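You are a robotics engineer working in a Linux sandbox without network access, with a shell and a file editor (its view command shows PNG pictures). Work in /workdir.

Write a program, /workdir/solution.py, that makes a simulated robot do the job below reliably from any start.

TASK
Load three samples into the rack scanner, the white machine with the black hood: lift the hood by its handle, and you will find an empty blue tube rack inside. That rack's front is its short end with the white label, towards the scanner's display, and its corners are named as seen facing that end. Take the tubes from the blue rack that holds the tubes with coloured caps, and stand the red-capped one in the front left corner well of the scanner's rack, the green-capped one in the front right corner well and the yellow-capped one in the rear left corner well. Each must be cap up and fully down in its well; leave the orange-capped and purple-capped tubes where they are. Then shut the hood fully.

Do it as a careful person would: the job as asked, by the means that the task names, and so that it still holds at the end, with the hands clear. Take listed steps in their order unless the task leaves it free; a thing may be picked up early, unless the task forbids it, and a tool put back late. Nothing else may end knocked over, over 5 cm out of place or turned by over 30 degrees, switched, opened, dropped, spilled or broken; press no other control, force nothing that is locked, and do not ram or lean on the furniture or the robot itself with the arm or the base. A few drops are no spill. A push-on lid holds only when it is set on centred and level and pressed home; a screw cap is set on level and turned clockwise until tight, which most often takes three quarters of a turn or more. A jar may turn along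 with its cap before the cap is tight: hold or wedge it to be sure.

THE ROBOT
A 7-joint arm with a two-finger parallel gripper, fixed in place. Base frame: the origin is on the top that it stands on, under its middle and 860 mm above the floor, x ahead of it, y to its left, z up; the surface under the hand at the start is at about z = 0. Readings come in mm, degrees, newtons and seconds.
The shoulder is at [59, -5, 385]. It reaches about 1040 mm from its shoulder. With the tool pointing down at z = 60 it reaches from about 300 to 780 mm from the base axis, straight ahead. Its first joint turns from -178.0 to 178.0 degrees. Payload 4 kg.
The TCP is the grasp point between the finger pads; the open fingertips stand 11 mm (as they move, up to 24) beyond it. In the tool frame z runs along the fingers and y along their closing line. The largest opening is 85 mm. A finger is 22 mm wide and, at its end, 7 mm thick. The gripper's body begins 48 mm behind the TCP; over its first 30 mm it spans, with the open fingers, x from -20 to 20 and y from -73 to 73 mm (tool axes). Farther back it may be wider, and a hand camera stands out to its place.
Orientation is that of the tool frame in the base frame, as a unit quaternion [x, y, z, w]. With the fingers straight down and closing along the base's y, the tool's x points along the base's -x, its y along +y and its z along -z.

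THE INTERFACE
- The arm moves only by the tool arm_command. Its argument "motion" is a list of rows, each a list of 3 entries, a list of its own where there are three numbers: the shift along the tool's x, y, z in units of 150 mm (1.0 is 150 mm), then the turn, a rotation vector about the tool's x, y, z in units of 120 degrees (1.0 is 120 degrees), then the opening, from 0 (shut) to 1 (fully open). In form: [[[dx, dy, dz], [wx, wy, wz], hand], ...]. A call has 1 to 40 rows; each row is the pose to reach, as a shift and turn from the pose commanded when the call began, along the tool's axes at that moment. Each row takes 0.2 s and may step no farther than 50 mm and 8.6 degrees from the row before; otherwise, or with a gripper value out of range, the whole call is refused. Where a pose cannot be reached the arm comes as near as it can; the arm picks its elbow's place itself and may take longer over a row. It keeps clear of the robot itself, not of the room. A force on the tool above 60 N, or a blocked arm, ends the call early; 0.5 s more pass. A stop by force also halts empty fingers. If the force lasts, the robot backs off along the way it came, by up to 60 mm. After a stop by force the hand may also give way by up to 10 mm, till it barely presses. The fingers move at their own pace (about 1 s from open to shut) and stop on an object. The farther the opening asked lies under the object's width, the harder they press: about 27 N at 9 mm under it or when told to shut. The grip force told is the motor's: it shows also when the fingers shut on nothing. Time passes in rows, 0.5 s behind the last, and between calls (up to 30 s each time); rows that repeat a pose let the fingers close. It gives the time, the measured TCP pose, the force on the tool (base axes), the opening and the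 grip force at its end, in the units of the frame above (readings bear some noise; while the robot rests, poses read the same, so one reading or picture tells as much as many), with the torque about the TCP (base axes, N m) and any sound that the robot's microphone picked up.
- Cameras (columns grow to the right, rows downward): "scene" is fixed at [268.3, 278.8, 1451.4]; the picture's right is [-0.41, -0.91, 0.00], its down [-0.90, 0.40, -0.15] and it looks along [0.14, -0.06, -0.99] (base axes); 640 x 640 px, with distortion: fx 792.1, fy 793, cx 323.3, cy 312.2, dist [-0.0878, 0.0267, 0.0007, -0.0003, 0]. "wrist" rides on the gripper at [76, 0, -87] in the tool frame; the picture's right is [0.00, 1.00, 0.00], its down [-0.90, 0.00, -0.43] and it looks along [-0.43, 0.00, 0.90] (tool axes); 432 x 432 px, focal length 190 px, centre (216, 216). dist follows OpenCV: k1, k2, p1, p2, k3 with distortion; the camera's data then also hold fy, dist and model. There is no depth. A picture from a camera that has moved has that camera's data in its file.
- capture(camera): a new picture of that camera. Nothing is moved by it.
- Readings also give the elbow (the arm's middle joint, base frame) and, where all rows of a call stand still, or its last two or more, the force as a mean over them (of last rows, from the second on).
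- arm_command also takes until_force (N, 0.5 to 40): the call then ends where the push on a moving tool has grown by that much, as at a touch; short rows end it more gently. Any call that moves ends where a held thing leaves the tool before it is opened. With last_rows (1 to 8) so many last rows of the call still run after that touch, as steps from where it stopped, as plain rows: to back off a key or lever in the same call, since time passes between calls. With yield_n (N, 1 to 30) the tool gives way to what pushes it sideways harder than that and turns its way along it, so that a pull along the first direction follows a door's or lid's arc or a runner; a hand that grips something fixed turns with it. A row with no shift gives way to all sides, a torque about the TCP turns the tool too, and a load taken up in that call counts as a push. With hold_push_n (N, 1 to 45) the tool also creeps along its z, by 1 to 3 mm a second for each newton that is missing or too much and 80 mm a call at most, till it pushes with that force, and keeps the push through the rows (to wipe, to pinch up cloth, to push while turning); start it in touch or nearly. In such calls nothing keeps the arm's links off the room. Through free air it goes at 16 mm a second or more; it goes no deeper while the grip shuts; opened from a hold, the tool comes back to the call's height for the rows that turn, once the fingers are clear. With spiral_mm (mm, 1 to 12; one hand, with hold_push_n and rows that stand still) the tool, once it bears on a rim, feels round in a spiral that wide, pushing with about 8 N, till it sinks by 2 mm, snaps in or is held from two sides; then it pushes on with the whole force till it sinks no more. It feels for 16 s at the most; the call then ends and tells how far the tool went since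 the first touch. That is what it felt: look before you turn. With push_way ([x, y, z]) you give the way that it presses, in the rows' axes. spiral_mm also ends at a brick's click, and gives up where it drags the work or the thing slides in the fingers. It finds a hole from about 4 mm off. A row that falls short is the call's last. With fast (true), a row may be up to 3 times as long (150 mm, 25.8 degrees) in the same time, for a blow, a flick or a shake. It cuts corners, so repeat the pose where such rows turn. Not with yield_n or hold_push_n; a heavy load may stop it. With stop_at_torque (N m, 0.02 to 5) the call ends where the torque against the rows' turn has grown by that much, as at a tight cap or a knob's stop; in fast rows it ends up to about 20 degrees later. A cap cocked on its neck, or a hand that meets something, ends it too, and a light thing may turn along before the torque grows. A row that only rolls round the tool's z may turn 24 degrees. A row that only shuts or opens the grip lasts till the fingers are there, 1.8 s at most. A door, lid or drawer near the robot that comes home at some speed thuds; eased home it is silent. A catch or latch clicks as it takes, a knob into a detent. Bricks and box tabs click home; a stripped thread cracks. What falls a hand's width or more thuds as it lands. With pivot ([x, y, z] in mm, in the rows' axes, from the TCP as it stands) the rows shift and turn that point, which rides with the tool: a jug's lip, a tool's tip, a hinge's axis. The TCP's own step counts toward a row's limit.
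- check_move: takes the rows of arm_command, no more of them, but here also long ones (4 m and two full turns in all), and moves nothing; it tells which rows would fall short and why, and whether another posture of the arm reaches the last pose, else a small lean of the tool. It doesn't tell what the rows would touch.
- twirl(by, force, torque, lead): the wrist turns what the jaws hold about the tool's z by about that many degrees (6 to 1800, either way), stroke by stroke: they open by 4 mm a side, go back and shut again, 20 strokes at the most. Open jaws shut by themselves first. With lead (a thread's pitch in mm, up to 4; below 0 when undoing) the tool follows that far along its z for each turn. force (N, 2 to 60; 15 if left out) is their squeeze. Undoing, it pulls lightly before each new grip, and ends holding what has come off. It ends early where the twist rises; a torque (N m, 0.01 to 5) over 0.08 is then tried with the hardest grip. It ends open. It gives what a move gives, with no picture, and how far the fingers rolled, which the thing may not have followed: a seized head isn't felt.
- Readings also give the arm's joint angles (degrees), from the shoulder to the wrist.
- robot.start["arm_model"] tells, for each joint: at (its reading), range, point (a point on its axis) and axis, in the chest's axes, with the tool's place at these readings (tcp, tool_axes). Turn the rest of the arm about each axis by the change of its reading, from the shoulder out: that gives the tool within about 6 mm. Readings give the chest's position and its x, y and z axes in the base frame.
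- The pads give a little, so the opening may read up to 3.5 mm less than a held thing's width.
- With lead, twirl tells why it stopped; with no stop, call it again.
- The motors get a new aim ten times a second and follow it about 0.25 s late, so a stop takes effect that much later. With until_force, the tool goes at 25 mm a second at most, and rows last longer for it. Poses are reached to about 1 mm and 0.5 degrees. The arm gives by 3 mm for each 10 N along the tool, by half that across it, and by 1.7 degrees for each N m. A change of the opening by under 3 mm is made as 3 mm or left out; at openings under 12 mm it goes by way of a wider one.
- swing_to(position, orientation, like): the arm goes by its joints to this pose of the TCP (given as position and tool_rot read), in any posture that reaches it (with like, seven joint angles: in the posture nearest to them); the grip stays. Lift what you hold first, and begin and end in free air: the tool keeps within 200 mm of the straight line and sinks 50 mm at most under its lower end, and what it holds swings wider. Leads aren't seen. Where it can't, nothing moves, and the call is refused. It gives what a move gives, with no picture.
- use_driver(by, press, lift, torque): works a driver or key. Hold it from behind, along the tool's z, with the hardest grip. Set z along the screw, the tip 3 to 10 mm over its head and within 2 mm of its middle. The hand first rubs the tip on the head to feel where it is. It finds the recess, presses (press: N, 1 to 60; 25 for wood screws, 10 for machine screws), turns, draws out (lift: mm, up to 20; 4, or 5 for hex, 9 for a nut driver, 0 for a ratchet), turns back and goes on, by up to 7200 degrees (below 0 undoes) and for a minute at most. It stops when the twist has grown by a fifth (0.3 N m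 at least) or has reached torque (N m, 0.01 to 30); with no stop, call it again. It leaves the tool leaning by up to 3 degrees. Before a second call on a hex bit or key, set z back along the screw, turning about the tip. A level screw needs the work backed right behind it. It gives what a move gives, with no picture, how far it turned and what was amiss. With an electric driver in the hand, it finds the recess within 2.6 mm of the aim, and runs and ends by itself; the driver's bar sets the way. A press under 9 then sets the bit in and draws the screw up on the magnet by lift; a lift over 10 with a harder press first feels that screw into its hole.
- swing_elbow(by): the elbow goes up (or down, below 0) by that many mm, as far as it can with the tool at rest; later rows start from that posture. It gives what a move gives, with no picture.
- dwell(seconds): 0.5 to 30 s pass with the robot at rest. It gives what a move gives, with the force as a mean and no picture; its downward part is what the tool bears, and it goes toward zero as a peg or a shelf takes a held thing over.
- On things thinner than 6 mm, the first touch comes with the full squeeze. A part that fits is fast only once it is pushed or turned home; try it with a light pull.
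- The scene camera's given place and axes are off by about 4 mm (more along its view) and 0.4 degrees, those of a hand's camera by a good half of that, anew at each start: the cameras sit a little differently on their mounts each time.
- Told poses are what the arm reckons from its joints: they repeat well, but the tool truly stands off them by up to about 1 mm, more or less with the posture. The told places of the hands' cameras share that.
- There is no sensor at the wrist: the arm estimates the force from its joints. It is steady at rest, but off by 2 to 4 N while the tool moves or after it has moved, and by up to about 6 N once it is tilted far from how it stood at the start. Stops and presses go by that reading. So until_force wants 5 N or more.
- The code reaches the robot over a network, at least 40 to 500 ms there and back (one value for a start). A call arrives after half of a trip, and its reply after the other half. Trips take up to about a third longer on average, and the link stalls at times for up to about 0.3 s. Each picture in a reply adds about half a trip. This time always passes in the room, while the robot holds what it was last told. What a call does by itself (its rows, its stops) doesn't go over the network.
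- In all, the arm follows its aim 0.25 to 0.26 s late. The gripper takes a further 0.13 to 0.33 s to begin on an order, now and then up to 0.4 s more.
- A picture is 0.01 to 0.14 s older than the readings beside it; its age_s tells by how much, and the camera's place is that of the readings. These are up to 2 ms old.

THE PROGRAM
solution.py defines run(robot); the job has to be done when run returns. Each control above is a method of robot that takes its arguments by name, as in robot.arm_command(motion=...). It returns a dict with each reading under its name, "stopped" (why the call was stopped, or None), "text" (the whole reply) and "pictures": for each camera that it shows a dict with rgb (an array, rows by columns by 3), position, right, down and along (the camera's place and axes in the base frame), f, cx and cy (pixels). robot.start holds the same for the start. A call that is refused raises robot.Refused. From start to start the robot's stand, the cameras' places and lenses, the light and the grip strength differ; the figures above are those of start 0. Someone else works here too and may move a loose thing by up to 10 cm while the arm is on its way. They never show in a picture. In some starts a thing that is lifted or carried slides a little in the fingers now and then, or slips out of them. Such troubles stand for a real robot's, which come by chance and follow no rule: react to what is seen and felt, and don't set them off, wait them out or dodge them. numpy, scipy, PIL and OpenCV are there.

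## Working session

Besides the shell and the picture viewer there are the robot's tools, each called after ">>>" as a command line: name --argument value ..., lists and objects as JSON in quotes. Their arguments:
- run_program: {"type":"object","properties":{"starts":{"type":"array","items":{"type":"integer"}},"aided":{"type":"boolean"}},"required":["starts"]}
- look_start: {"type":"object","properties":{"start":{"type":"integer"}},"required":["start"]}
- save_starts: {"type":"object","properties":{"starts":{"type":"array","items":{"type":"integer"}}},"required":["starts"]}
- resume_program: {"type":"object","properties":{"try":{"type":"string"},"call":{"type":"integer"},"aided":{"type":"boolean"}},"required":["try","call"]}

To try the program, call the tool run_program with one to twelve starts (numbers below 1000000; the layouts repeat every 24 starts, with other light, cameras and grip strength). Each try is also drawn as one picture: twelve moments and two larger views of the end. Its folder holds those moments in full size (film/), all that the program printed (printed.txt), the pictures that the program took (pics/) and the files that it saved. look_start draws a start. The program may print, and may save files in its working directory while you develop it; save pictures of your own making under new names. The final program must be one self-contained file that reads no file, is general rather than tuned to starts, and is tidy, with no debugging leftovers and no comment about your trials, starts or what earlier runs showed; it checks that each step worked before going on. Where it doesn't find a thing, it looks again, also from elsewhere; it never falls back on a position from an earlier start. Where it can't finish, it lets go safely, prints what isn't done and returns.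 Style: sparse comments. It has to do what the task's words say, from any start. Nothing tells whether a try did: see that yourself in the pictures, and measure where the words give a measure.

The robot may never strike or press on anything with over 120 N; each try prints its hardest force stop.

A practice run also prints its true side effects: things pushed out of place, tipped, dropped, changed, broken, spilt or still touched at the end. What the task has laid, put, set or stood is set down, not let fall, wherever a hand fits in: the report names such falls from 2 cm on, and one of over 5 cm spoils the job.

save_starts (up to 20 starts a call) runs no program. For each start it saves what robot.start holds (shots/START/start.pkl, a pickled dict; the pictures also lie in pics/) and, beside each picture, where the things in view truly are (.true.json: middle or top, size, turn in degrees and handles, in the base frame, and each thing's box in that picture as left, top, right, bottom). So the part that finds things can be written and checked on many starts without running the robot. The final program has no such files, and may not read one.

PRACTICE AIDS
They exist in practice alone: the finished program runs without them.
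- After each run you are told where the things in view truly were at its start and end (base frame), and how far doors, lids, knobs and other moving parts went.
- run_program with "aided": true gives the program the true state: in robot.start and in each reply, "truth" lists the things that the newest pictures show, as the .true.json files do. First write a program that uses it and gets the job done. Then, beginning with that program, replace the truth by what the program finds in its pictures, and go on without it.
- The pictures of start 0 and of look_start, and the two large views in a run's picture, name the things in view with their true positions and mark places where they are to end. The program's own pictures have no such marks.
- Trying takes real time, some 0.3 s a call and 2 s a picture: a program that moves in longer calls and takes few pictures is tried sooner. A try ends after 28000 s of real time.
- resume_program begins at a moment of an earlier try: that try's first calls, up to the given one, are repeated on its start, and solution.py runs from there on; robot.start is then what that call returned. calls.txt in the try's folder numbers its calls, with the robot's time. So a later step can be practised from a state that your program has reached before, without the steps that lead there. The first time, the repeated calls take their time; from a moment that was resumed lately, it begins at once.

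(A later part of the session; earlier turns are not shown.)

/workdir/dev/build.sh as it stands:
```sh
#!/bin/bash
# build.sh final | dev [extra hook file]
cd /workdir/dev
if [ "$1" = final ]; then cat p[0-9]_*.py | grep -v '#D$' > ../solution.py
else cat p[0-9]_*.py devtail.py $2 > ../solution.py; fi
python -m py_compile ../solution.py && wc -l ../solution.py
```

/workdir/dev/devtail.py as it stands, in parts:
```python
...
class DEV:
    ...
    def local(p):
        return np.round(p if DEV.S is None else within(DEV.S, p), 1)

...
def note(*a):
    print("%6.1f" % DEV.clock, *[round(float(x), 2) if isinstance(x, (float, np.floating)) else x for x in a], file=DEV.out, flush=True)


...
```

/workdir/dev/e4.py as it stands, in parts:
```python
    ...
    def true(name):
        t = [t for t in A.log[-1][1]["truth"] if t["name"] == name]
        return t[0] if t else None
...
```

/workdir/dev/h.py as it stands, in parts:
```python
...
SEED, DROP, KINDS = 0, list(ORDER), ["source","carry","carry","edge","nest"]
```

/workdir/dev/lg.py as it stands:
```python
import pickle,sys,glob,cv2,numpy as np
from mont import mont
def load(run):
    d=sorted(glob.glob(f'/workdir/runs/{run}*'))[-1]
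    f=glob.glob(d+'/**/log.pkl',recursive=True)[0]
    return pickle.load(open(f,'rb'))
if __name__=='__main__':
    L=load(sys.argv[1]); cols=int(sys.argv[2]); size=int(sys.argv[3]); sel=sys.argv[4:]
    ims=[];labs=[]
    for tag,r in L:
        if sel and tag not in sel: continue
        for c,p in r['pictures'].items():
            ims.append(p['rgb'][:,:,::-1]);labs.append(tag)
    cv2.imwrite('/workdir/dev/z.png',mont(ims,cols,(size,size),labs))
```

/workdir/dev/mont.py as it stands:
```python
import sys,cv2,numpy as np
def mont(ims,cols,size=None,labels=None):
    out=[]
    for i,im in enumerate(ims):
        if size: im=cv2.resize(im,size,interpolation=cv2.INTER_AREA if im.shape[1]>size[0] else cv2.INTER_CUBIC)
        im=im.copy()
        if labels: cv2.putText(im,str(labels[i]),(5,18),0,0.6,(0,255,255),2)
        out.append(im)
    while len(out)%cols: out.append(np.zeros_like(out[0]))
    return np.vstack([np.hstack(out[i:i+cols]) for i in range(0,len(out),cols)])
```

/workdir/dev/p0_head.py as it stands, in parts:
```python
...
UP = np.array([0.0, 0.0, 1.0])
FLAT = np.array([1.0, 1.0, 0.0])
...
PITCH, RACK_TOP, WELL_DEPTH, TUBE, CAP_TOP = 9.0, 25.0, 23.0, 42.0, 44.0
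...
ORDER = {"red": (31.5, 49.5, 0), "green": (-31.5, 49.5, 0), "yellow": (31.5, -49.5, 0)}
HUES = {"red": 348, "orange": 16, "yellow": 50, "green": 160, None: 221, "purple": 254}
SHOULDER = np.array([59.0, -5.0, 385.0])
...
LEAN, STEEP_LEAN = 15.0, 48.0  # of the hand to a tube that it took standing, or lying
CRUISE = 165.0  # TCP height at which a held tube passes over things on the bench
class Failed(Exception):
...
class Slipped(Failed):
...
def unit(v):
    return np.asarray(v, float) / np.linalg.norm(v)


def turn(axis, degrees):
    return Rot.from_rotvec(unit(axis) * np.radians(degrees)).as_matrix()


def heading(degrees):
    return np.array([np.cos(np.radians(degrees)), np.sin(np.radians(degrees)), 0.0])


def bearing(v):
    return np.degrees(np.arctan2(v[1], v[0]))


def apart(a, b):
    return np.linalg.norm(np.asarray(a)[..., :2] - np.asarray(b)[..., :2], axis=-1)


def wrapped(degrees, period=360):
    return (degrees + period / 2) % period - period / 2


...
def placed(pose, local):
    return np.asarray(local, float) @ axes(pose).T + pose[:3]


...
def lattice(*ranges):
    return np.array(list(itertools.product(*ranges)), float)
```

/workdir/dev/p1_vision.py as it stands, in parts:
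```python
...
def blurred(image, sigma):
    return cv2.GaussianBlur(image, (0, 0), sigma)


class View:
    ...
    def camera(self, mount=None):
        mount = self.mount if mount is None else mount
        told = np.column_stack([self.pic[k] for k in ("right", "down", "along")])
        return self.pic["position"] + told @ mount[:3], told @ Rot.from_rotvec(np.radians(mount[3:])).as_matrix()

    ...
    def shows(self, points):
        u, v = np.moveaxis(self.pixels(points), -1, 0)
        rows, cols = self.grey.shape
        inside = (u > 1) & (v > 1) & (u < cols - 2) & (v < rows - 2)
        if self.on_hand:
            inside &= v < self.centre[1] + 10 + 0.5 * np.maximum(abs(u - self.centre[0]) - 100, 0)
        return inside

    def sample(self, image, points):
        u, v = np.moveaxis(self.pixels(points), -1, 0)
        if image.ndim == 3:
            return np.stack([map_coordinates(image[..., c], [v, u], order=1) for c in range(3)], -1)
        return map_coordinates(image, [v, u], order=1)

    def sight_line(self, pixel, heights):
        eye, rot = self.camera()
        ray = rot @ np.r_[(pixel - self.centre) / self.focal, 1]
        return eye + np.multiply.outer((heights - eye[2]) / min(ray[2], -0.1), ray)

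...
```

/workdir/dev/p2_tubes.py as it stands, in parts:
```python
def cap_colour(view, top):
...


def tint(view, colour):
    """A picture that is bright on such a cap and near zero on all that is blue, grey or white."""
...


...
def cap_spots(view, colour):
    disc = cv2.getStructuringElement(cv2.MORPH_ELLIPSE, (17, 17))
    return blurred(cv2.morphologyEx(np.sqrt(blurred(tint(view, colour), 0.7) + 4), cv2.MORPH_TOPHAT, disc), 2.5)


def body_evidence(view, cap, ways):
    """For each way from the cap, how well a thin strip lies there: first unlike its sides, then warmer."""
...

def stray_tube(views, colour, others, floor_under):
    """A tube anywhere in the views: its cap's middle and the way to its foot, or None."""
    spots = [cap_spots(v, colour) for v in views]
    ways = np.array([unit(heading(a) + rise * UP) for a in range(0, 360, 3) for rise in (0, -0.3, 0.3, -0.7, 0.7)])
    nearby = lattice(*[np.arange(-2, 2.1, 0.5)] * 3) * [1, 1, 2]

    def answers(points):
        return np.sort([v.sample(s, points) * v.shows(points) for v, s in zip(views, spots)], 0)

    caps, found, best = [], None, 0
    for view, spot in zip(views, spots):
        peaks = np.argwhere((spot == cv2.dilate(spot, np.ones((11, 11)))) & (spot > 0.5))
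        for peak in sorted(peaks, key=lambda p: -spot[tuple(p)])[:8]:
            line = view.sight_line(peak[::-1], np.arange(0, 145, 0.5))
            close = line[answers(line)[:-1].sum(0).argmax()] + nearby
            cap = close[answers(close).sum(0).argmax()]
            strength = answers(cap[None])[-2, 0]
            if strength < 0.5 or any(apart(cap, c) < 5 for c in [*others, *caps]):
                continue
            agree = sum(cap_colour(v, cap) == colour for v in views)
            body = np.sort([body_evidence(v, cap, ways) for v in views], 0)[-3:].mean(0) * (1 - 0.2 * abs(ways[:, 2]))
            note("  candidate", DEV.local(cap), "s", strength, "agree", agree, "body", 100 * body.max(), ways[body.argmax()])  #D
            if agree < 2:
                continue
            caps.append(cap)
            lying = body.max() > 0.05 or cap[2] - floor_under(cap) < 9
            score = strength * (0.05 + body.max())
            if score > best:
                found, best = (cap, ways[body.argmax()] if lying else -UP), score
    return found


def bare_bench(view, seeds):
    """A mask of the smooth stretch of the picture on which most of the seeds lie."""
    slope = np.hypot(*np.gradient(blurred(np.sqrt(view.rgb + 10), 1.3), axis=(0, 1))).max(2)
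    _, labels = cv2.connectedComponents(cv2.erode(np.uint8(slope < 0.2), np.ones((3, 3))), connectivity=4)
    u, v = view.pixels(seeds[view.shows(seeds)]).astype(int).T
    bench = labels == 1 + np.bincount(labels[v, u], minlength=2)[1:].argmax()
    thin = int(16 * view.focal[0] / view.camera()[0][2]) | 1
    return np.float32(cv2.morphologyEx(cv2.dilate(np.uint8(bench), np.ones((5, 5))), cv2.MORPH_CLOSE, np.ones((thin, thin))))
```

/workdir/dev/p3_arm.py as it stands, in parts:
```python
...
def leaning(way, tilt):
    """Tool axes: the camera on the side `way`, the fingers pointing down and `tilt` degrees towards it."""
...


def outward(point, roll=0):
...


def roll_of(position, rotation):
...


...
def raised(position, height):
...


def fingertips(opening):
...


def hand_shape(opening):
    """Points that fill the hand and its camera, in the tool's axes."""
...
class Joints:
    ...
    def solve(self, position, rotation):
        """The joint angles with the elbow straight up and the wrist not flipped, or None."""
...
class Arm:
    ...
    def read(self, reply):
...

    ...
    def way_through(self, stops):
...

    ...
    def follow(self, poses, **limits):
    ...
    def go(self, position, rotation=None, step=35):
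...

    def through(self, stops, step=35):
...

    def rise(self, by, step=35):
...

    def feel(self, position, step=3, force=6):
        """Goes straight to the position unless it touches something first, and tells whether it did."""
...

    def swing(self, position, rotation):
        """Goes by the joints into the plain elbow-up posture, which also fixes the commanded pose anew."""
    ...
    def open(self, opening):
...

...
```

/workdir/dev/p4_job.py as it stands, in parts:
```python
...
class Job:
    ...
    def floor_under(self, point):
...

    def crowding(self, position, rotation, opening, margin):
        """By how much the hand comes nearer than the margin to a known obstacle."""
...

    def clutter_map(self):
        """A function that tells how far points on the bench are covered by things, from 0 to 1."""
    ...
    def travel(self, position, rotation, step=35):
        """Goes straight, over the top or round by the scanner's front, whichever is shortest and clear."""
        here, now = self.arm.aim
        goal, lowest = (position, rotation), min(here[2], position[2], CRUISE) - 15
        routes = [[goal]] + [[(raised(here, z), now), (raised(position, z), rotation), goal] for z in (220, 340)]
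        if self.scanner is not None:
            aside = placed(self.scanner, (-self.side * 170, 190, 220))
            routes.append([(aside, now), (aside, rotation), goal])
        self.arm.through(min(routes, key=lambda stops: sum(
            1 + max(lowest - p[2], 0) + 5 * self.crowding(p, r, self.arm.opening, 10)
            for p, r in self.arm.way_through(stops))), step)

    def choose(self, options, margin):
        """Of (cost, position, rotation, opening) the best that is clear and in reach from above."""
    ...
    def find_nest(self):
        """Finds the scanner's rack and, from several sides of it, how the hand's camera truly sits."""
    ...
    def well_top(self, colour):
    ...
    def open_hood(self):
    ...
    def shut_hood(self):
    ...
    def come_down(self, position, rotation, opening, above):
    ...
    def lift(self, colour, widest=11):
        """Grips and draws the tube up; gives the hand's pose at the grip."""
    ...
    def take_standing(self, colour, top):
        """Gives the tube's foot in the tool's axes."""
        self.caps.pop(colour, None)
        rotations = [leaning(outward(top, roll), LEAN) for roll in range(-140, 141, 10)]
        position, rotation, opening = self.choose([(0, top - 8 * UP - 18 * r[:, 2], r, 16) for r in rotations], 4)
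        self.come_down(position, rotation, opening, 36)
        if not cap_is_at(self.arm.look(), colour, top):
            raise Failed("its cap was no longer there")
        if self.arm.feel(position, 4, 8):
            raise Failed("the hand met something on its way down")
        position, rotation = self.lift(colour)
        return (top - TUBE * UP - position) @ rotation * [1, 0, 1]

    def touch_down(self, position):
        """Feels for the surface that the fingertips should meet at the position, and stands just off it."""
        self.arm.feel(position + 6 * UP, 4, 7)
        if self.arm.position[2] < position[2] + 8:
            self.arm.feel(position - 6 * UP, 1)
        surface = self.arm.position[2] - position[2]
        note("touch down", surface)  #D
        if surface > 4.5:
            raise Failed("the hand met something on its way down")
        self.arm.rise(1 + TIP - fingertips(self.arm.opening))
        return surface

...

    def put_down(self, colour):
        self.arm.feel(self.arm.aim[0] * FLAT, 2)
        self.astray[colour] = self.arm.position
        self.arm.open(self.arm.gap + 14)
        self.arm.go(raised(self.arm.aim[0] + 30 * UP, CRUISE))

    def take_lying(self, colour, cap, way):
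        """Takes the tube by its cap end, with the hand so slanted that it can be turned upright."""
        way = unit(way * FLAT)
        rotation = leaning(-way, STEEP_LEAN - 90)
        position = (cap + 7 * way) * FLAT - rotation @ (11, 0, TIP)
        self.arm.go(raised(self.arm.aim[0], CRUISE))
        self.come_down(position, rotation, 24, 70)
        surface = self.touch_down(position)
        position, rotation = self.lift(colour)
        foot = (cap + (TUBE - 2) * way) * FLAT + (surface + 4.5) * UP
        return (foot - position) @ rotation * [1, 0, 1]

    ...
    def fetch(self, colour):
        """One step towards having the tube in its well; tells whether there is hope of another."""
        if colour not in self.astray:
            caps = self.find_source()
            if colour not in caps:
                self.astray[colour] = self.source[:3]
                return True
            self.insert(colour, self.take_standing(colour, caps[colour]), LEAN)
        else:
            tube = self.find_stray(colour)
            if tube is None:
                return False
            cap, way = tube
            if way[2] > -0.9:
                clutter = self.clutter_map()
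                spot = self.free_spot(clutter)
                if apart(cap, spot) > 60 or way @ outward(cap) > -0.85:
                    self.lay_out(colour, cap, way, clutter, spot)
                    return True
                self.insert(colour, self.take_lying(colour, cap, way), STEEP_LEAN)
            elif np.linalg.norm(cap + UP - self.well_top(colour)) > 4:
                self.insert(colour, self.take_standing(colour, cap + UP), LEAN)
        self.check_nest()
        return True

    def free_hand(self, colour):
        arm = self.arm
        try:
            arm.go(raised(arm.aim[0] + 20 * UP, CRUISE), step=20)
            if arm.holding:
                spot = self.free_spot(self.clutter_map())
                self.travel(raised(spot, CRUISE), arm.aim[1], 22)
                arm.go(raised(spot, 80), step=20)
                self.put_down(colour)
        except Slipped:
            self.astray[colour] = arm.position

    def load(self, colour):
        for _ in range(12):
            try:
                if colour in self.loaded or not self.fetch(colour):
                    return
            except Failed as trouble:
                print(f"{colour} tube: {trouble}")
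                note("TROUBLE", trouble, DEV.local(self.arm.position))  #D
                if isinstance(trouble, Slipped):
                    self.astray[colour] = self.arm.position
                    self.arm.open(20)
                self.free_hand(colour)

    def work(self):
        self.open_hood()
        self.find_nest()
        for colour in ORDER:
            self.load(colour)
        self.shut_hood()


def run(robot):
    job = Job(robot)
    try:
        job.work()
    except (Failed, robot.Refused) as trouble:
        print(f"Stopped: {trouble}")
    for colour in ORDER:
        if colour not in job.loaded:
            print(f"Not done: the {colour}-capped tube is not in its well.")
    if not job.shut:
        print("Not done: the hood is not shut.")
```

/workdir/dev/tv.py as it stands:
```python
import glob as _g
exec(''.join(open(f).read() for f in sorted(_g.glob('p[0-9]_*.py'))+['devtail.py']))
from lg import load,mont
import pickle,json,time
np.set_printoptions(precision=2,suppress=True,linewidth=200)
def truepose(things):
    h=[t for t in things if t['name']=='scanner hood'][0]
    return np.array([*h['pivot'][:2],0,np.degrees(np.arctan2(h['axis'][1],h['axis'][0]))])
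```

View /workdir/dev/z.png

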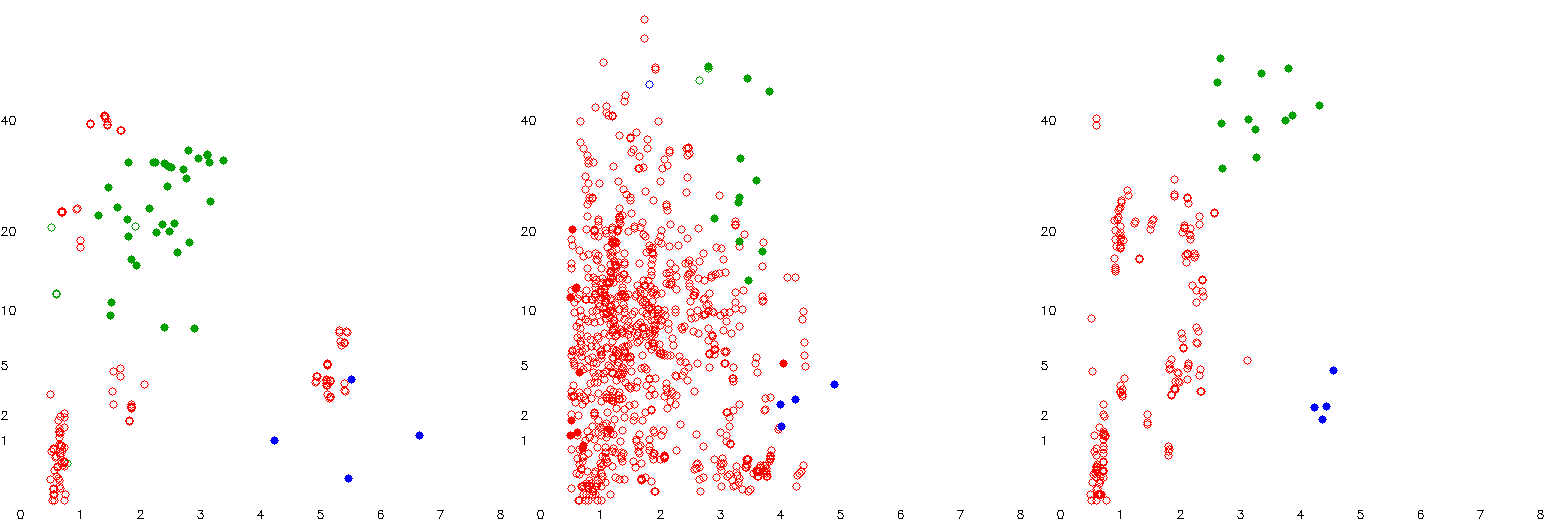

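```bash
cd /workdir/dev; python - <<'E'
s=open('p2_tubes.py').read()
s=s.replace('''    disc = cv2.getStructuringElement(cv2.MORPH_ELLIPSE, (17, 17))
    return blurred(cv2.morphologyEx(np.sqrt(blurred(tint(view, colour), 0.7) + 4), cv2.MORPH_TOPHAT, disc), 2.5)
''','''    """A picture that peaks on small patches of the colour."""
    hue, saturation, _ = np.moveaxis(cv2.cvtColor(blurred(view.rgb, 0.7), cv2.COLOR_RGB2HSV), -1, 0)
    alike = np.clip(4.5 - abs(wrapped(hue - HUES[colour])) / 10, 0, 1) * np.clip(10 * saturation - 2, 0, 1)
    disc = cv2.getStructuringElement(cv2.MORPH_ELLIPSE, (17, 17))
    return blurred(cv2.morphologyEx(np.sqrt(blurred(alike * tint(view, colour), 0.7) + 4), cv2.MORPH_TOPHAT, disc), 2.5)
''')
s=s.replace("(spot > 0.5))","(spot > 1))").replace("strength < 0.5","strength < 1").replace("body.max() > 0.05","body.max() > 0.07")
open('p2_tubes.py','w').write(s)
E
python cands.py 014; python groups.py MISS,BAD,FALSE 014;  python groups.py ok 014 | awk '{d=substr($5,2); if (d<230) print}' | cut -c1-120
```

```text
014_start0 17x2 red BAD d263 [-79.9 105.4   4. ] tilt 89 err [ 0.1  6.3 -7. ] da 6
014_start0 80x4 red MISS d347 [-79.9 105.4   4. ] tilt 89
014_start0 102x4 red BAD d278 [-79.9 105.4   4. ] tilt 89 err [-3.7  0.4  7. ] da -9
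014_start1 12x4 green FALSE d0 [-283.8 -131.6   36. ] [-0. -0. -1.]
014_start1 22x4 red MISS d318 [-147.  158.    4.] tilt 89
014_start1 22x4 green FALSE d0 [-286.1 -134.8   32.5] [-0. -0. -1.]
014_start1 42x4 green FALSE d0 [-280.5  -48.5   27.5] [-0. -0. -1.]
014_start1 48x4 red MISS d247 [-147.  158.    4.] tilt 89
014_start1 57x4 red BAD d246 [-147.  158.    4.] tilt 89 err [ 0.8 -0.4  5. ] da 0
014_start1 61x3 red MISS d251 [-147.  158.    4.] tilt 89
014_start7 55x4 green FALSE d0 [-29.3 140.5 115.5] [-0. -0. -1.]
014_start8 36x3 red BAD d264 [-157.7   55.9    4. ] tilt 89 err [ 0.9 -0.9  6. ] da 1
014_start8 41x4 red BAD d355 [-157.7   55.9    4. ] tilt 89 err [-1.   1.9  5. ] da 1
014_start8 64x4 red BAD d271 [-157.7   55.9    4. ] tilt 89 err [-2.7 -0.2  5.5] da -2
Counter({'ok0': 153, 'ok': 66, 'BAD': 6, 'MISS': 4, 'FALSE': 4})
014_start0 19x4 red ok d210 [-79.9 105.4   4. ] tilt 89 err [-1.4  0.3  3.5] da -0
014_start0 28x4 red ok d210 [-79.9 105.4   4. ] tilt 89 err [-0.7  0.8  3.5] da -0
014_start0 37x4 red ok d211 [-79.9 105.4   4. ] tilt 89 err [-0.9  0.8  2. ] da -0
014_start0 46x4 red ok d211 [-79.9 105.4   4. ] tilt 89 err [-0.9  0.8  3. ] da -0
014_start0 55x4 red ok d210 [-79.9 105.4   4. ] tilt 89 err [-1.5  0.2  4. ] da -0
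014_start0 64x4 red ok d212 [-79.9 105.4   4. ] tilt 89 err [-0.5  1.2  0.5] da -0
014_start0 72x4 red ok d212 [-79.9 105.4   4. ] tilt 89 err [-0.3  1.6  1. ] da 3
014_start0 97x4 green ok d210 [-275.8   -9.9    4. ] tilt 89 err [-1.2 -0.2  1. ] da -1
014_start0 106x4 green ok d210 [-159.8  289.9    4. ] tilt 89 err [0.5 1.  3.5] da 2
014_start1 16x4 red ok d181 [ 22. 121.  95.] tilt 0 err [ 0.6 -0.1 -2. ] da 0
014_start7 16x4 red ok d178 [ 27. 132. 118.] tilt 0 err [-1.1  0.4 -1. ] da 0
014_start7 30x4 green ok d179 [-62.  89.  93.] tilt 0 err [-2.1  0.9 -1.5] da 0
014_start7 44x3 yellow ok d181 [23. 50. 95.] tilt 0 err [-0.2  1.8 -3. ] da 0
014_start7 59x3 yellow ok d179 [23. 50. 95.] tilt 0 err [-0.5  1.6 -2.5] da 0
014_start8 45x4 green ok d179 [-22.6 121.6  95. ] tilt 0 err [-1.  0. -1.] da 0
014_start8 59x4 yellow ok d211 [-318.9  -30.4    4. ] tilt 89 err [-1.5  0.4  3. ] da 0
014_start8 68x4 yellow ok d211 [-321.   -35.4    4. ] tilt 89 err [-2.7  1.3  2.5] da 4
014_start8 77x4 yellow ok d212 [-301.9  -43.1    4. ] tilt 89 err [-2.   1.   2.5] da 1
014_start8 86x4 yellow ok d212 [-301.9  -43.1    4. ] tilt 89 err [-1.3  0.3  0.5] da 1
014_start8 95x4 yellow ok d211 [-212.1  304.1    4. ] tilt 89 err [-2.   1.3  3. ] da 0
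```

View /workdir/dev/z.png

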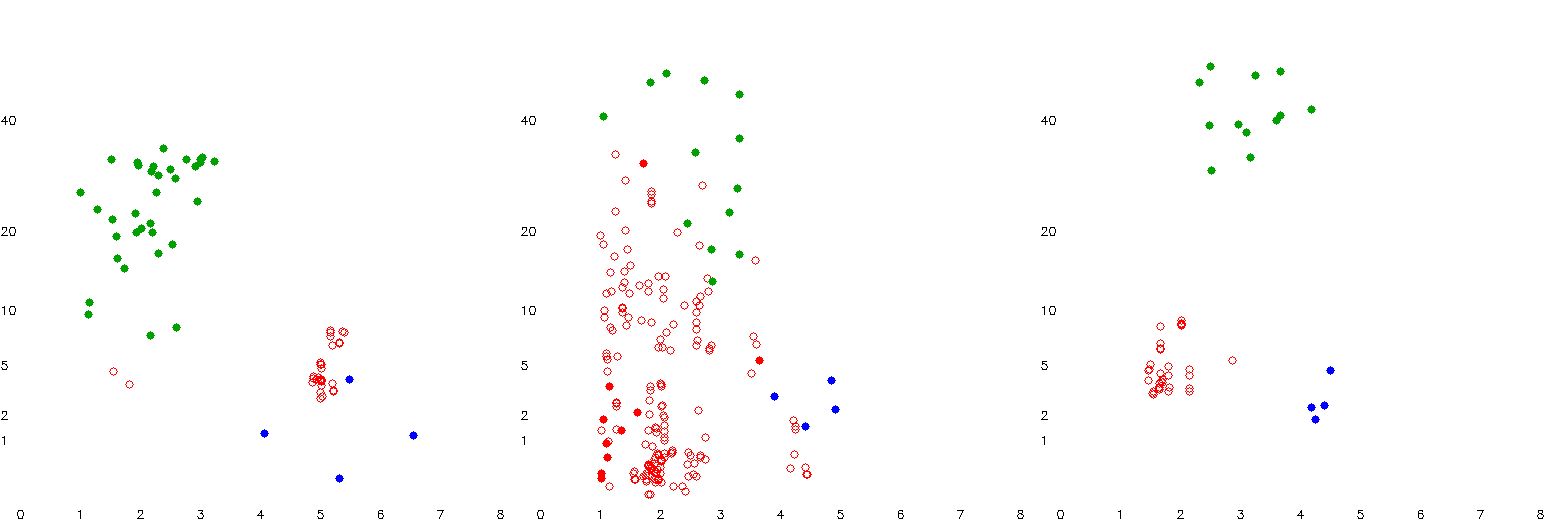

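```bash
cd /workdir/dev; python - <<'E'
s=open('p2_tubes.py').read()
a=s.index("            agree = sum("); b=s.index("def bare_bench")
s=s[:a]+'''            agree = sum(cap_colour(v, cap) == colour for v in views)  #D
            body = np.sort([body_evidence(v, cap, ways) for v in views], 0)[-3:].mean(0) * (1 - 0.2 * abs(ways[:, 2]))
            note("  candidate", DEV.local(cap), "s", strength, "agree", agree, "body", 100 * body.max(), ways[body.argmax()])  #D
            height = cap[2] - floor_under(cap) - 4
            lying = body.max() > 0.07 or height < 6
            if sum(cap_colour(v, cap) == colour for v in views) < 2 or strength < 2.5 and body.max() < 0.07:
                continue
            caps.append(cap)
            if strength * (0.05 + body.max()) > best:
                best, ray = strength * (0.05 + body.max()), cap - np.mean([v.camera()[0] for v in views], 0)
                too_high = height if height < 6 else 2.5
                found = (cap - too_high * ray / ray[2], ways[body.argmax()]) if lying else (cap + 1.5 * UP, -UP)
    return found


'''+s[b:]
open('p2_tubes.py','w').write(s)
E
python groups.py MISS,BAD,FALSE 014;  python groups.py ok 014 | awk '{d=substr($5,2); if (d<230) print}' | cut -c1-120
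```

```text
014_start0 17x2 red BAD d263 [-79.9 105.4   4. ] tilt 89 err [ 0.2  5.7 -6. ] da 6
014_start0 80x4 red MISS d347 [-79.9 105.4   4. ] tilt 89
014_start0 93x4 green BAD d255 [-275.8   -9.9    4. ] tilt 89 err [-0.5 -1.9 -6. ] da -4
014_start0 102x4 red BAD d278 [-79.9 105.4   4. ] tilt 89 err [-3.   0.5  6. ] da -9
014_start0 102x4 green BAD d253 [-159.8  289.9    4. ] tilt 89 err [ 0.5  3.6 -6. ] da -1
014_start1 22x4 red MISS d318 [-147.  158.    4.] tilt 89
014_start1 30x4 red BAD d271 [-147.  158.    4.] tilt 89 err [-3.7 -4.6 -6. ] da 6
014_start1 48x4 red MISS d247 [-147.  158.    4.] tilt 89
014_start1 61x3 red MISS d251 [-147.  158.    4.] tilt 89
014_start1 164x4 red BAD d272 [-147.  158.    4.] tilt 89 err [-3.4 -4.4 -6. ] da 6
014_start1 164x4 green BAD d304 [-110.   74.    4.] tilt 89 err [-2.  -4.6  0. ] da -90
014_start7 55x4 green FALSE d0 [-29.3 140.5 117. ] [-0. -0. -1.]
Counter({'ok0': 156, 'ok': 65, 'BAD': 7, 'MISS': 4, 'FALSE': 1})
014_start0 19x4 red ok d210 [-79.9 105.4   4. ] tilt 89 err [-1.2  0.9  0. ] da -0
014_start0 28x4 red ok d210 [-79.9 105.4   4. ] tilt 89 err [-0.6  1.4  0. ] da -0
014_start0 37x4 red ok d211 [-79.9 105.4   4. ] tilt 89 err [-0.8  1.2  0. ] da -0
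014_start0 46x4 red ok d211 [-79.9 105.4   4. ] tilt 89 err [-0.8  1.4  0. ] da -0
014_start0 55x4 red ok d210 [-79.9 105.4   4. ] tilt 89 err [-1.3  0.9  0. ] da -0
014_start0 64x4 red ok d212 [-79.9 105.4   4. ] tilt 89 err [-0.5  1.2  0. ] da -0
014_start0 72x4 red ok d212 [-79.9 105.4   4. ] tilt 89 err [-0.1  1.6  0. ] da 3
014_start0 97x4 green ok d210 [-275.8   -9.9    4. ] tilt 89 err [-1.1 -0.4  0. ] da -1
014_start0 106x4 green ok d210 [-159.8  289.9    4. ] tilt 89 err [0.3 1.9 0. ] da 2
014_start1 16x4 red ok d181 [ 22. 121.  95.] tilt 0 err [ 0.6 -0.1 -0.5] da 0
014_start7 16x4 red ok d178 [ 27. 132. 118.] tilt 0 err [-1.1  0.4  0.5] da 0
014_start7 30x4 green ok d179 [-62.  89.  93.] tilt 0 err [-2.1  0.9  0. ] da 0
014_start7 44x3 yellow ok d181 [23. 50. 95.] tilt 0 err [-0.2  1.8 -1.5] da 0
014_start7 59x3 yellow ok d179 [23. 50. 95.] tilt 0 err [-0.5  1.6 -1. ] da 0
014_start8 45x4 green ok d179 [-22.6 121.6  95. ] tilt 0 err [-1.   0.   0.5] da 0
014_start8 59x4 yellow ok d211 [-318.9  -30.4    4. ] tilt 89 err [-1.4 -0.3  0. ] da 0
014_start8 68x4 yellow ok d211 [-321.   -35.4    4. ] tilt 89 err [-2.6  0.7 -0. ] da 4
014_start8 77x4 yellow ok d212 [-301.9  -43.1    4. ] tilt 89 err [-1.8  0.5  0. ] da 1
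014_start8 86x4 yellow ok d212 [-301.9  -43.1    4. ] tilt 89 err [-1.3  0.4  0. ] da 1
014_start8 95x4 yellow ok d211 [-212.1  304.1    4. ] tilt 89 err [-1.3  1.2  0. ] da 0
```

```bash
cd /workdir/dev; python lg.py 014_start0 3 600 19 21 56 57 9 23; python - <<'E'
import json
t=json.load(open('/workdir/shots/0/pics/000_scene.true.json'))
for x in (t if isinstance(t,list) else t['things']): print({k:v for k,v in x.items() if k!='box'})
E
```

```text
{'name': 'scanner hood', 'centre': [581.0, 338.0, 113.0], 'handles': [[506.0, 413.0, 110.0]], 'moves': 'turns', 'axis': [0.71, 0.71, 0.0], 'pivot': [643.0, 276.0, 80.0], 'now': -0.0, 'shut_open': [0.0, 100.0]}
{'name': 'stock rack', 'centre': [799.0, -69.0, 494.0], 'size': [86.0, 128.0, 44.0], 'yaw': -135.0, 'tilt': 0, 'foot_top_z': [472.0, 516.0]}
{'name': 'stored tube', 'centre': [742.0, -57.0, 233.0], 'size': [8.0, 8.0, 42.0], 'yaw': 90.0, 'tilt': 0, 'foot_top_z': [212.0, 254.0]}
{'name': 'stored tube', 'centre': [749.0, -51.0, 233.0], 'size': [8.0, 8.0, 42.0], 'yaw': -45.0, 'tilt': 0, 'foot_top_z': [212.0, 254.0]}
{'name': 'stored tube', 'centre': [755.0, -45.0, 233.0], 'size': [8.0, 8.0, 42.0], 'yaw': -180.0, 'tilt': 0, 'foot_top_z': [212.0, 254.0]}
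{'name': 'stored tube', 'centre': [761.0, -38.0, 233.0], 'size': [8.0, 8.0, 42.0], 'yaw': 45.0, 'tilt': 0, 'foot_top_z': [212.0, 254.0]}
{'name': 'stored tube', 'centre': [768.0, -32.0, 233.0], 'size': [8.0, 8.0, 42.0], 'yaw': -90.0, 'tilt': 0, 'foot_top_z': [212.0, 254.0]}
{'name': 'stored tube', 'centre': [774.0, -25.0, 233.0], 'size': [8.0, 8.0, 42.0], 'yaw': 135.0, 'tilt': 0, 'foot_top_z': [212.0, 254.0]}
{'name': 'stock rack', 'centre': [713.0, -156.0, 494.0], 'size': [86.0, 128.0, 44.0], 'yaw': -135.0, 'tilt': 0, 'foot_top_z': [472.0, 516.0]}
{'name': 'stored tube', 'centre': [780.0, -19.0, 233.0], 'size': [8.0, 8.0, 42.0], 'yaw': 0.0, 'tilt': 0, 'foot_top_z': [212.0, 254.0]}
{'name': 'sample rack', 'centre': [713.0, -156.0, 366.0], 'size': [86.0, 128.0, 25.0], 'yaw': -135.0, 'tilt': 0, 'foot_top_z': [353.0, 378.0]}
{'name': 'stored tube', 'centre': [787.0, -13.0, 233.0], 'size': [8.0, 8.0, 42.0], 'yaw': -135.0, 'tilt': 0, 'foot_top_z': [212.0, 254.0]}
{'name': 'stock rack', 'centre': [799.0, -71.0, 553.0], 'size': [86.0, 128.0, 44.0], 'yaw': -135.0, 'tilt': 0, 'foot_top_z': [531.0, 575.0]}
{'name': 'stock rack', 'centre': [713.0, -156.0, 553.0], 'size': [86.0, 128.0, 44.0], 'yaw': -135.0, 'tilt': 0, 'foot_top_z': [531.0, 575.0]}
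{'name': 'stock rack', 'centre': [886.0, 16.0, 494.0], 'size': [86.0, 128.0, 44.0], 'yaw': -135.0, 'tilt': 0, 'foot_top_z': [472.0, 516.0]}
{'name': 'sample rack', 'centre': [885.0, 15.0, 366.0], 'size': [86.0, 128.0, 25.0], 'yaw': -135.0, 'tilt': 0, 'foot_top_z': [353.0, 378.0]}
```

View /workdir/dev/z.png

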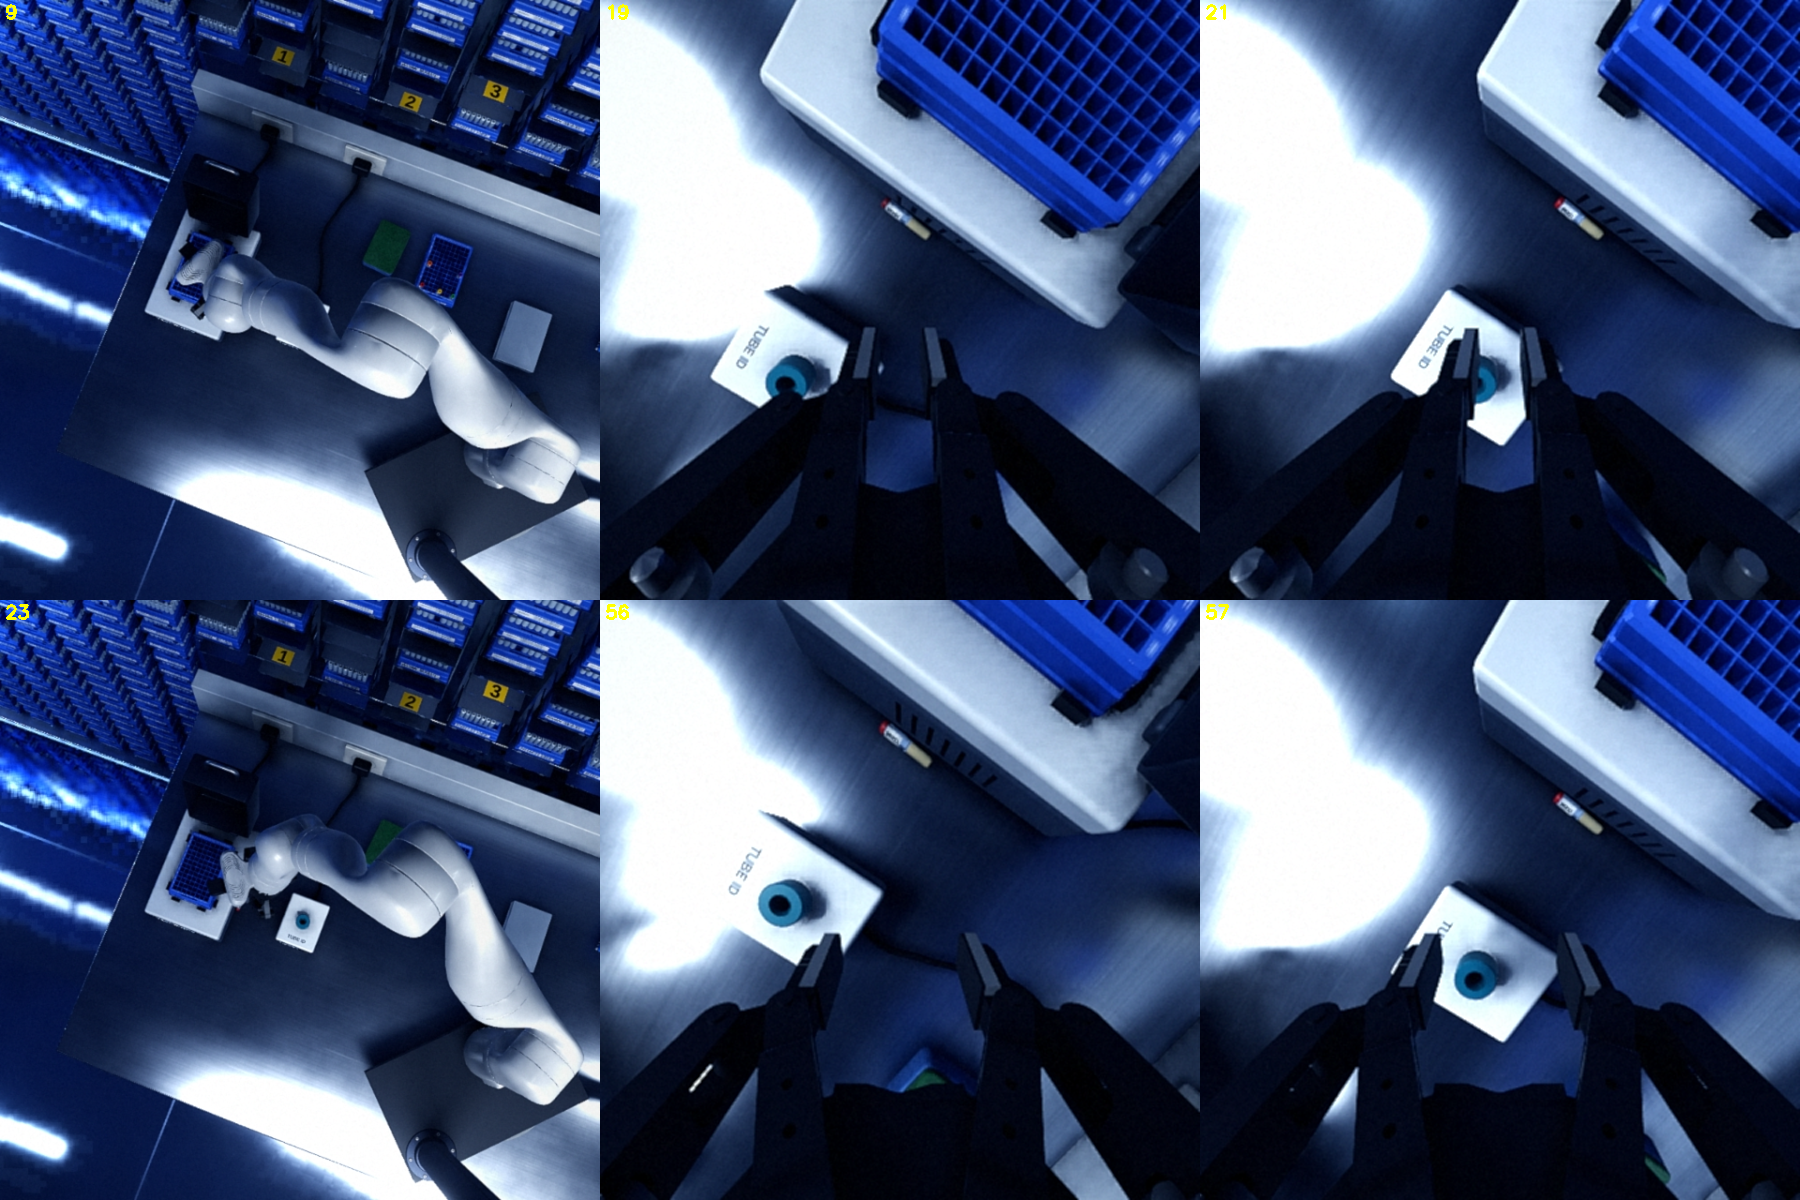

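```bash
cd /workdir/dev; python - <<'E'
s=open('p2_tubes.py').read()
a=s.index("def stray_tube"); b=s.index("def bare_bench")
s=s[:a]+'''def loose_caps(views, colour, known):
    """The places of small patches of the colour that two or more views agree on, and their strengths."""
    spots, known = [cap_spots(v, colour) for v in views], list(known)
    nearby = lattice(*[np.arange(-2, 2.1, 0.5)] * 3) * [1, 1, 2]

    def answers(points):
        return np.sort([v.sample(s, points) * v.shows(points) for v, s in zip(views, spots)], 0)

    for view, spot in zip(views, spots):
        peaks = np.argwhere((spot == cv2.dilate(spot, np.ones((11, 11)))) & (spot > 0.8))
        for peak in sorted(peaks, key=lambda p: -spot[tuple(p)])[:8]:
            line = view.sight_line(peak[::-1], np.arange(0, 145, 0.5))
            close = line[answers(line)[:-1].sum(0).argmax()] + nearby
            cap = close[answers(close).sum(0).argmax()]
            if all(apart(cap, c) > 6 for c in known) and sum(cap_colour(v, cap) == colour for v in views) > 1:
                known.append(cap)
                yield cap, answers(cap[None])[-2, 0]


def stray_tube(views, colour, known, floor_under):
    """A tube anywhere in the views: the middle of its cap and the way to its foot, or None."""
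    ways = np.array([unit(heading(a) + rise * UP) for a in range(0, 360, 3) for rise in (0, -0.3, 0.3, -0.7, 0.7)])
    found, best = None, 0.1
    for cap, strength in loose_caps(views, colour, known):
        height = cap[2] - floor_under(cap)
        body = np.sort([body_evidence(v, cap, ways) for v in views], 0)[-3:].mean(0) * (1 - 0.4 * abs(ways[:, 2]))
        body[(ways[:, 2] < 0) & (height < 10)] = 0
        note("  candidate", DEV.local(cap), "s", strength, "agree", 2, "body", 100 * body.max(), ways[body.argmax()])  #D
        score = strength * (0.05 + body.max())
        if score > best and (body.max() > 0.07 or strength > 2.5):
            lying = body.max() > 0.07 or height < 10
            error = height - 4 if lying else min(height - (CAP_TOP - RACK_TOP - 2), height - (TUBE - 2), key=abs)
            ray = cap - np.mean([v.camera()[0] for v in views], 0)
            cap = cap - ray / ray[2] * (error if abs(error) < 6 else 2 * lying)
            found, best = (cap, ways[body.argmax()] if lying else -UP), score
    return found


'''+s[b:]
open('p2_tubes.py','w').write(s)

s=open('p4_job.py').read()
s=s.replace('''        self.arm.through(min(routes, key=lambda stops: sum(
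            1 + max(lowest - p[2], 0) + 5 * self.crowding(p, r, self.arm.opening, 10)
            for p, r in self.arm.way_through(stops))), step)
''','''        routes = [stops for stops in routes if all(self.arm.joints.solve(*s) is not None for s in stops[:-1])]
        self.arm.through(min(routes, key=lambda stops: sum(
            1 + max(lowest - p[2], 0) + 5 * self.crowding(p, r, self.arm.opening, 10)
            for p, r in self.arm.way_through(stops))), step)
''')
s=s.replace('''        position, rotation, opening = self.choose([(0, top - 8 * UP - 18 * r[:, 2], r, 16) for r in rotations], 4)
''','''        options = [(20 * abs(shift), top - 8 * UP - 18 * r[:, 2] + shift * r[:, 0] * FLAT, r, 16)
                   for r in rotations for shift in (0, 7, -7)]
        position, rotation, opening = self.choose(options, 4)
''')
a=s.index("    def touch_down"); b=s.index("    def put_down")
s=s[:a]+'''    def touch_down(self, position, width):
        """Feels for the surface that the fingertips should meet, and leaves them room to close to the width."""
        self.arm.feel(position + 6 * UP, 4, 7)
        if self.arm.position[2] < position[2] + 8:
            self.arm.feel(position - 6 * UP, 1)
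        surface = self.arm.position[2] - position[2]
        note("touch down", surface)  #D
        if surface > 4.5:
            raise Failed("the hand met something on its way down")
        self.arm.rise(0.8 + fingertips(width) - fingertips(self.arm.opening))
        return surface

    def free_spot(self, clutter):
        """A place on the bench with room to pick a lying tube up with the hand slanted."""
        def cost(spot):
            strain = self.arm.joints.strain(raised(spot, CRUISE), leaning(outward(spot), STEEP_LEAN - 90))
            room = placed(np.r_[spot, bearing(spot - SHOULDER)], lattice(range(-70, 171, 10), range(-75, 76, 10), [0]))
            return clutter(room).sum() + strain + 0.02 * apart(spot, self.nest) + 0.05 * apart(spot, SHOULDER)

        return min((SHOULDER * FLAT + r * outward(self.nest, a) for r in range(360, 441, 20) for a in range(-45, 46, 3)), key=cost)

    def grasps_from_above(self, middle, way, clutter):
        """Options for a lying tube: across it where there is room, else askew or by its ends."""
        tried = [(p, r) for p, r in self.tried if apart(p, middle) < 25]
        square = wrapped(self.scanner[3] - bearing(way), 90)
        skews = 0, 20, -20, 90, square, square - np.copysign(90, square)
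        for skew, flip, tilt, shift in itertools.product(skews, (0, 180), (0, 8, -8, 20, -20), (0, 5, -5, 10, -10)):
            rotation = leaning(heading(bearing(way) + skew + flip), tilt)
            opening = np.interp(abs(skew), (0, 45, 90), (17, 46, 54))
            position = middle - rotation @ (shift, 0, fingertips(opening))
            points = hand_shape(opening) @ rotation.T + position
            heights = points[:, 2] - points[:, 2].min()
            position[2] += middle[2] - points[:, 2].min()
            overlap = clutter(points) @ np.interp(heights, (20, 40, 70), (1, 0.2, 0)) * (middle[2] < 15)
            repeats = sum(apart(p, position) < 4 and abs(r[:, 1] @ rotation[:, 1]) > 0.98 for p, r in tried)
            cost = min(abs(skew), 60) + 3 * abs(tilt) + 3 * abs(shift) + (0.5 + len(tried)) * overlap + 200 * repeats
            yield cost, position, rotation, opening

    def lay_out(self, colour, cap, way, clutter, spot):
        """Takes a lying tube from above and lays it on the spot with its cap outward."""
        position, rotation, opening = self.choose(self.grasps_from_above(cap + 19 * way, way, clutter), 3)
        self.tried.append((position, rotation))
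        self.come_down(position, rotation, opening, max(25, 105 - position[2]))
        self.touch_down(position - 4 * UP, TUBE if opening > 50 else 0)
        position, rotation = self.lift(colour, TUBE + 4)
        self.tried = self.tried[-1:]
        lies = unit(way * FLAT) if self.arm.gap > 15 else rotation[:, 0] * np.sign(rotation[:, 0] @ way)
        rotation = turn(UP, bearing(-outward(spot)) - bearing(lies)) @ self.arm.aim[1]
        roll = roll_of(spot, rotation)
        self.put_down(colour, spot, turn(UP, np.clip(roll, -120, 120) - roll) @ rotation)
        self.tried = []

'''+s[b:]
s=s.replace("        self.tried = self.tried[-1:]\n","")
s=s.replace('''    def put_down(self, colour):
        self.arm.feel(self.arm.aim[0] * FLAT, 2)
''','''    def put_down(self, colour, spot, rotation):
        self.travel(raised(spot, CRUISE), rotation, 22)
        self.arm.go(raised(spot, 65), step=20)
        self.arm.feel(spot, 2)
''')
s=s.replace("surface = self.touch_down(position)\n","surface = self.touch_down(position, 0)\n")
s=s.replace("elif np.linalg.norm(cap + UP - self.well_top(colour)) > 4:","elif np.linalg.norm(cap + 2 * UP - self.well_top(colour)) > 4:").replace("self.take_standing(colour, cap + UP)","self.take_standing(colour, cap + 2 * UP)")
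a=s.index("    def free_hand"); b=s.index("def run(robot)")
s=s[:a]+'''    def free_hand(self, colour):
        """Gets the hand up and empty after a mishap."""
        self.arm.go(raised(self.arm.aim[0] + 20 * UP, CRUISE), step=20)
        if self.arm.holding:
            spot = self.free_spot(self.clutter_map())
            self.put_down(colour, spot, leaning(outward(spot), 0))

    def load(self, colour):
        mishap = False
        for _ in range(20):
            try:
                if mishap:
                    self.free_hand(colour)
                mishap = False
                if colour in self.loaded or not self.fetch(colour):
                    return
            except Failed as trouble:
                print(f"{colour} tube: {trouble}")
                note("TROUBLE", trouble, DEV.local(self.arm.position))  #D
                mishap = self.arm.holding or not mishap
                if isinstance(trouble, Slipped):
                    self.astray[colour] = self.arm.position
                    self.arm.opening = 20
        self.free_hand(colour)

    def work(self):
        self.open_hood()
        self.find_nest()
        for colour in 2 * list(ORDER):
            self.load(colour)
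        if len(self.loaded) == len(ORDER):
            self.shut_hood()


'''+s[b:]
open('p4_job.py','w').write(s)
E
python groups.py MISS,BAD,FALSE 014
cat > drops.py <<'E'

def hooks(robot):
    rng = np.random.default_rng(int(abs(robot.start["position"][0]) * 10 + robot.start["pictures"]["scene"]["f"] * 10) + SEED)
    pending = {c: rng.choice(KINDS) for c in DROP}
    insert = Job.insert
    import builtins
    globals()["print"] = lambda *a, **k: builtins.print(*a, **k) if "file" in k or "tube:" not in a[0] else None

    def dropping(self, colour, foot, lean):
        if colour not in pending:
            return insert(self, colour, foot, lean)
        kind, arm, R = pending.pop(colour), self.arm, leaning(self.way, LEAN)
        goal = raised(placed(self.nest, (-self.side * 120, 0, 0)), CRUISE), R
        drift = 0 * UP
        if kind == "source":
            arm.rise(-rng.uniform(0, 70))
            drift = rng.uniform(0, 3) * heading(rng.uniform(0, 360))
        elif kind == "carry":
            arc = arm.arc(arm.aim, goal)
            drift = rng.uniform(0, 8) * unit(goal[0] - arm.aim[0])
            p, r = arc[rng.integers(len(arc))]
            arm.swing(p - 2 * drift, r)
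        elif kind == "sponge":
            arm.go(placed(self.scanner, (-310, -70, 150)))
            drift = 3 * heading(rng.uniform(0, 360))
        elif kind == "reader":
            arm.swing(placed(self.scanner, (-190, 80, 160)), R)
            drift = 3 * heading(rng.uniform(0, 360))
        else:
            self.travel(*goal)
            a = self.nest[:3] + (RACK_TOP + 13) * UP - R @ foot
            b = placed(self.nest, ORDER[colour]) + (RACK_TOP + 10) * UP - R @ foot
            s = rng.uniform(0.2, 1)
            drift = rng.uniform(0, 12) * unit(a - goal[0] if kind == "edge" else b - a)
            arm.go((goal[0] + s * (a - goal[0]) if kind == "edge" else a + s * (b - a)) - (2 if kind == "edge" else 5) * drift)
        arm.opening, arm.holding = 20, False
        arm.follow([(arm.aim[0] + k * drift, arm.aim[1]) for k in range(1, 6)])
        note("DROP", colour, kind, DEV.local(arm.position))
        raise Slipped("dropped on purpose")
    Job.insert = dropping
E
cat > ev.sh <<'E'
#!/bin/bash
# ev.sh RUN : events only
for d in ../runs/$1*; do echo "== $d"
grep -v '^ *[0-9.]* *\.\(arm\|swi\|pic\|dwe\)' $d/out.txt | grep -v 'sighting\|nest (\|source True\|purple\| scanner (\|wall\|cap check\|candidate\|chose.*cost \(60\|120\) \|on purpose\|foot edge\| insert ' | sed 's/array//g; s/  */ /g; s/[][(),]//g' | cut -c1-150; done
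E
(cat drops.py; echo 'SEED, DROP, KINDS = 1, list(ORDER), ["source","carry","carry","edge","edge","nest"]') > h.py; ./build.sh dev h.py
```

```text
014_start0 80x4 red MISS d347 [-79.9 105.4   4. ] tilt 89
014_start0 102x4 red BAD d278 [-79.9 105.4   4. ] tilt 89 err [-3.   0.5  6. ] da -9
014_start1 22x4 red MISS d318 [-147.  158.    4.] tilt 89
014_start1 61x3 red MISS d251 [-147.  158.    4.] tilt 89
014_start1 164x4 green BAD d304 [-110.   74.    4.] tilt 89 err [-2.  -4.6  0. ] da -90
014_start7 55x4 green FALSE d0 [-29.3 140.5 116. ] [-0. -0. -1.]
Counter({'ok0': 156, 'ok': 71, 'MISS': 3, 'BAD': 2, 'FALSE': 1})
1257 ../solution.py
```

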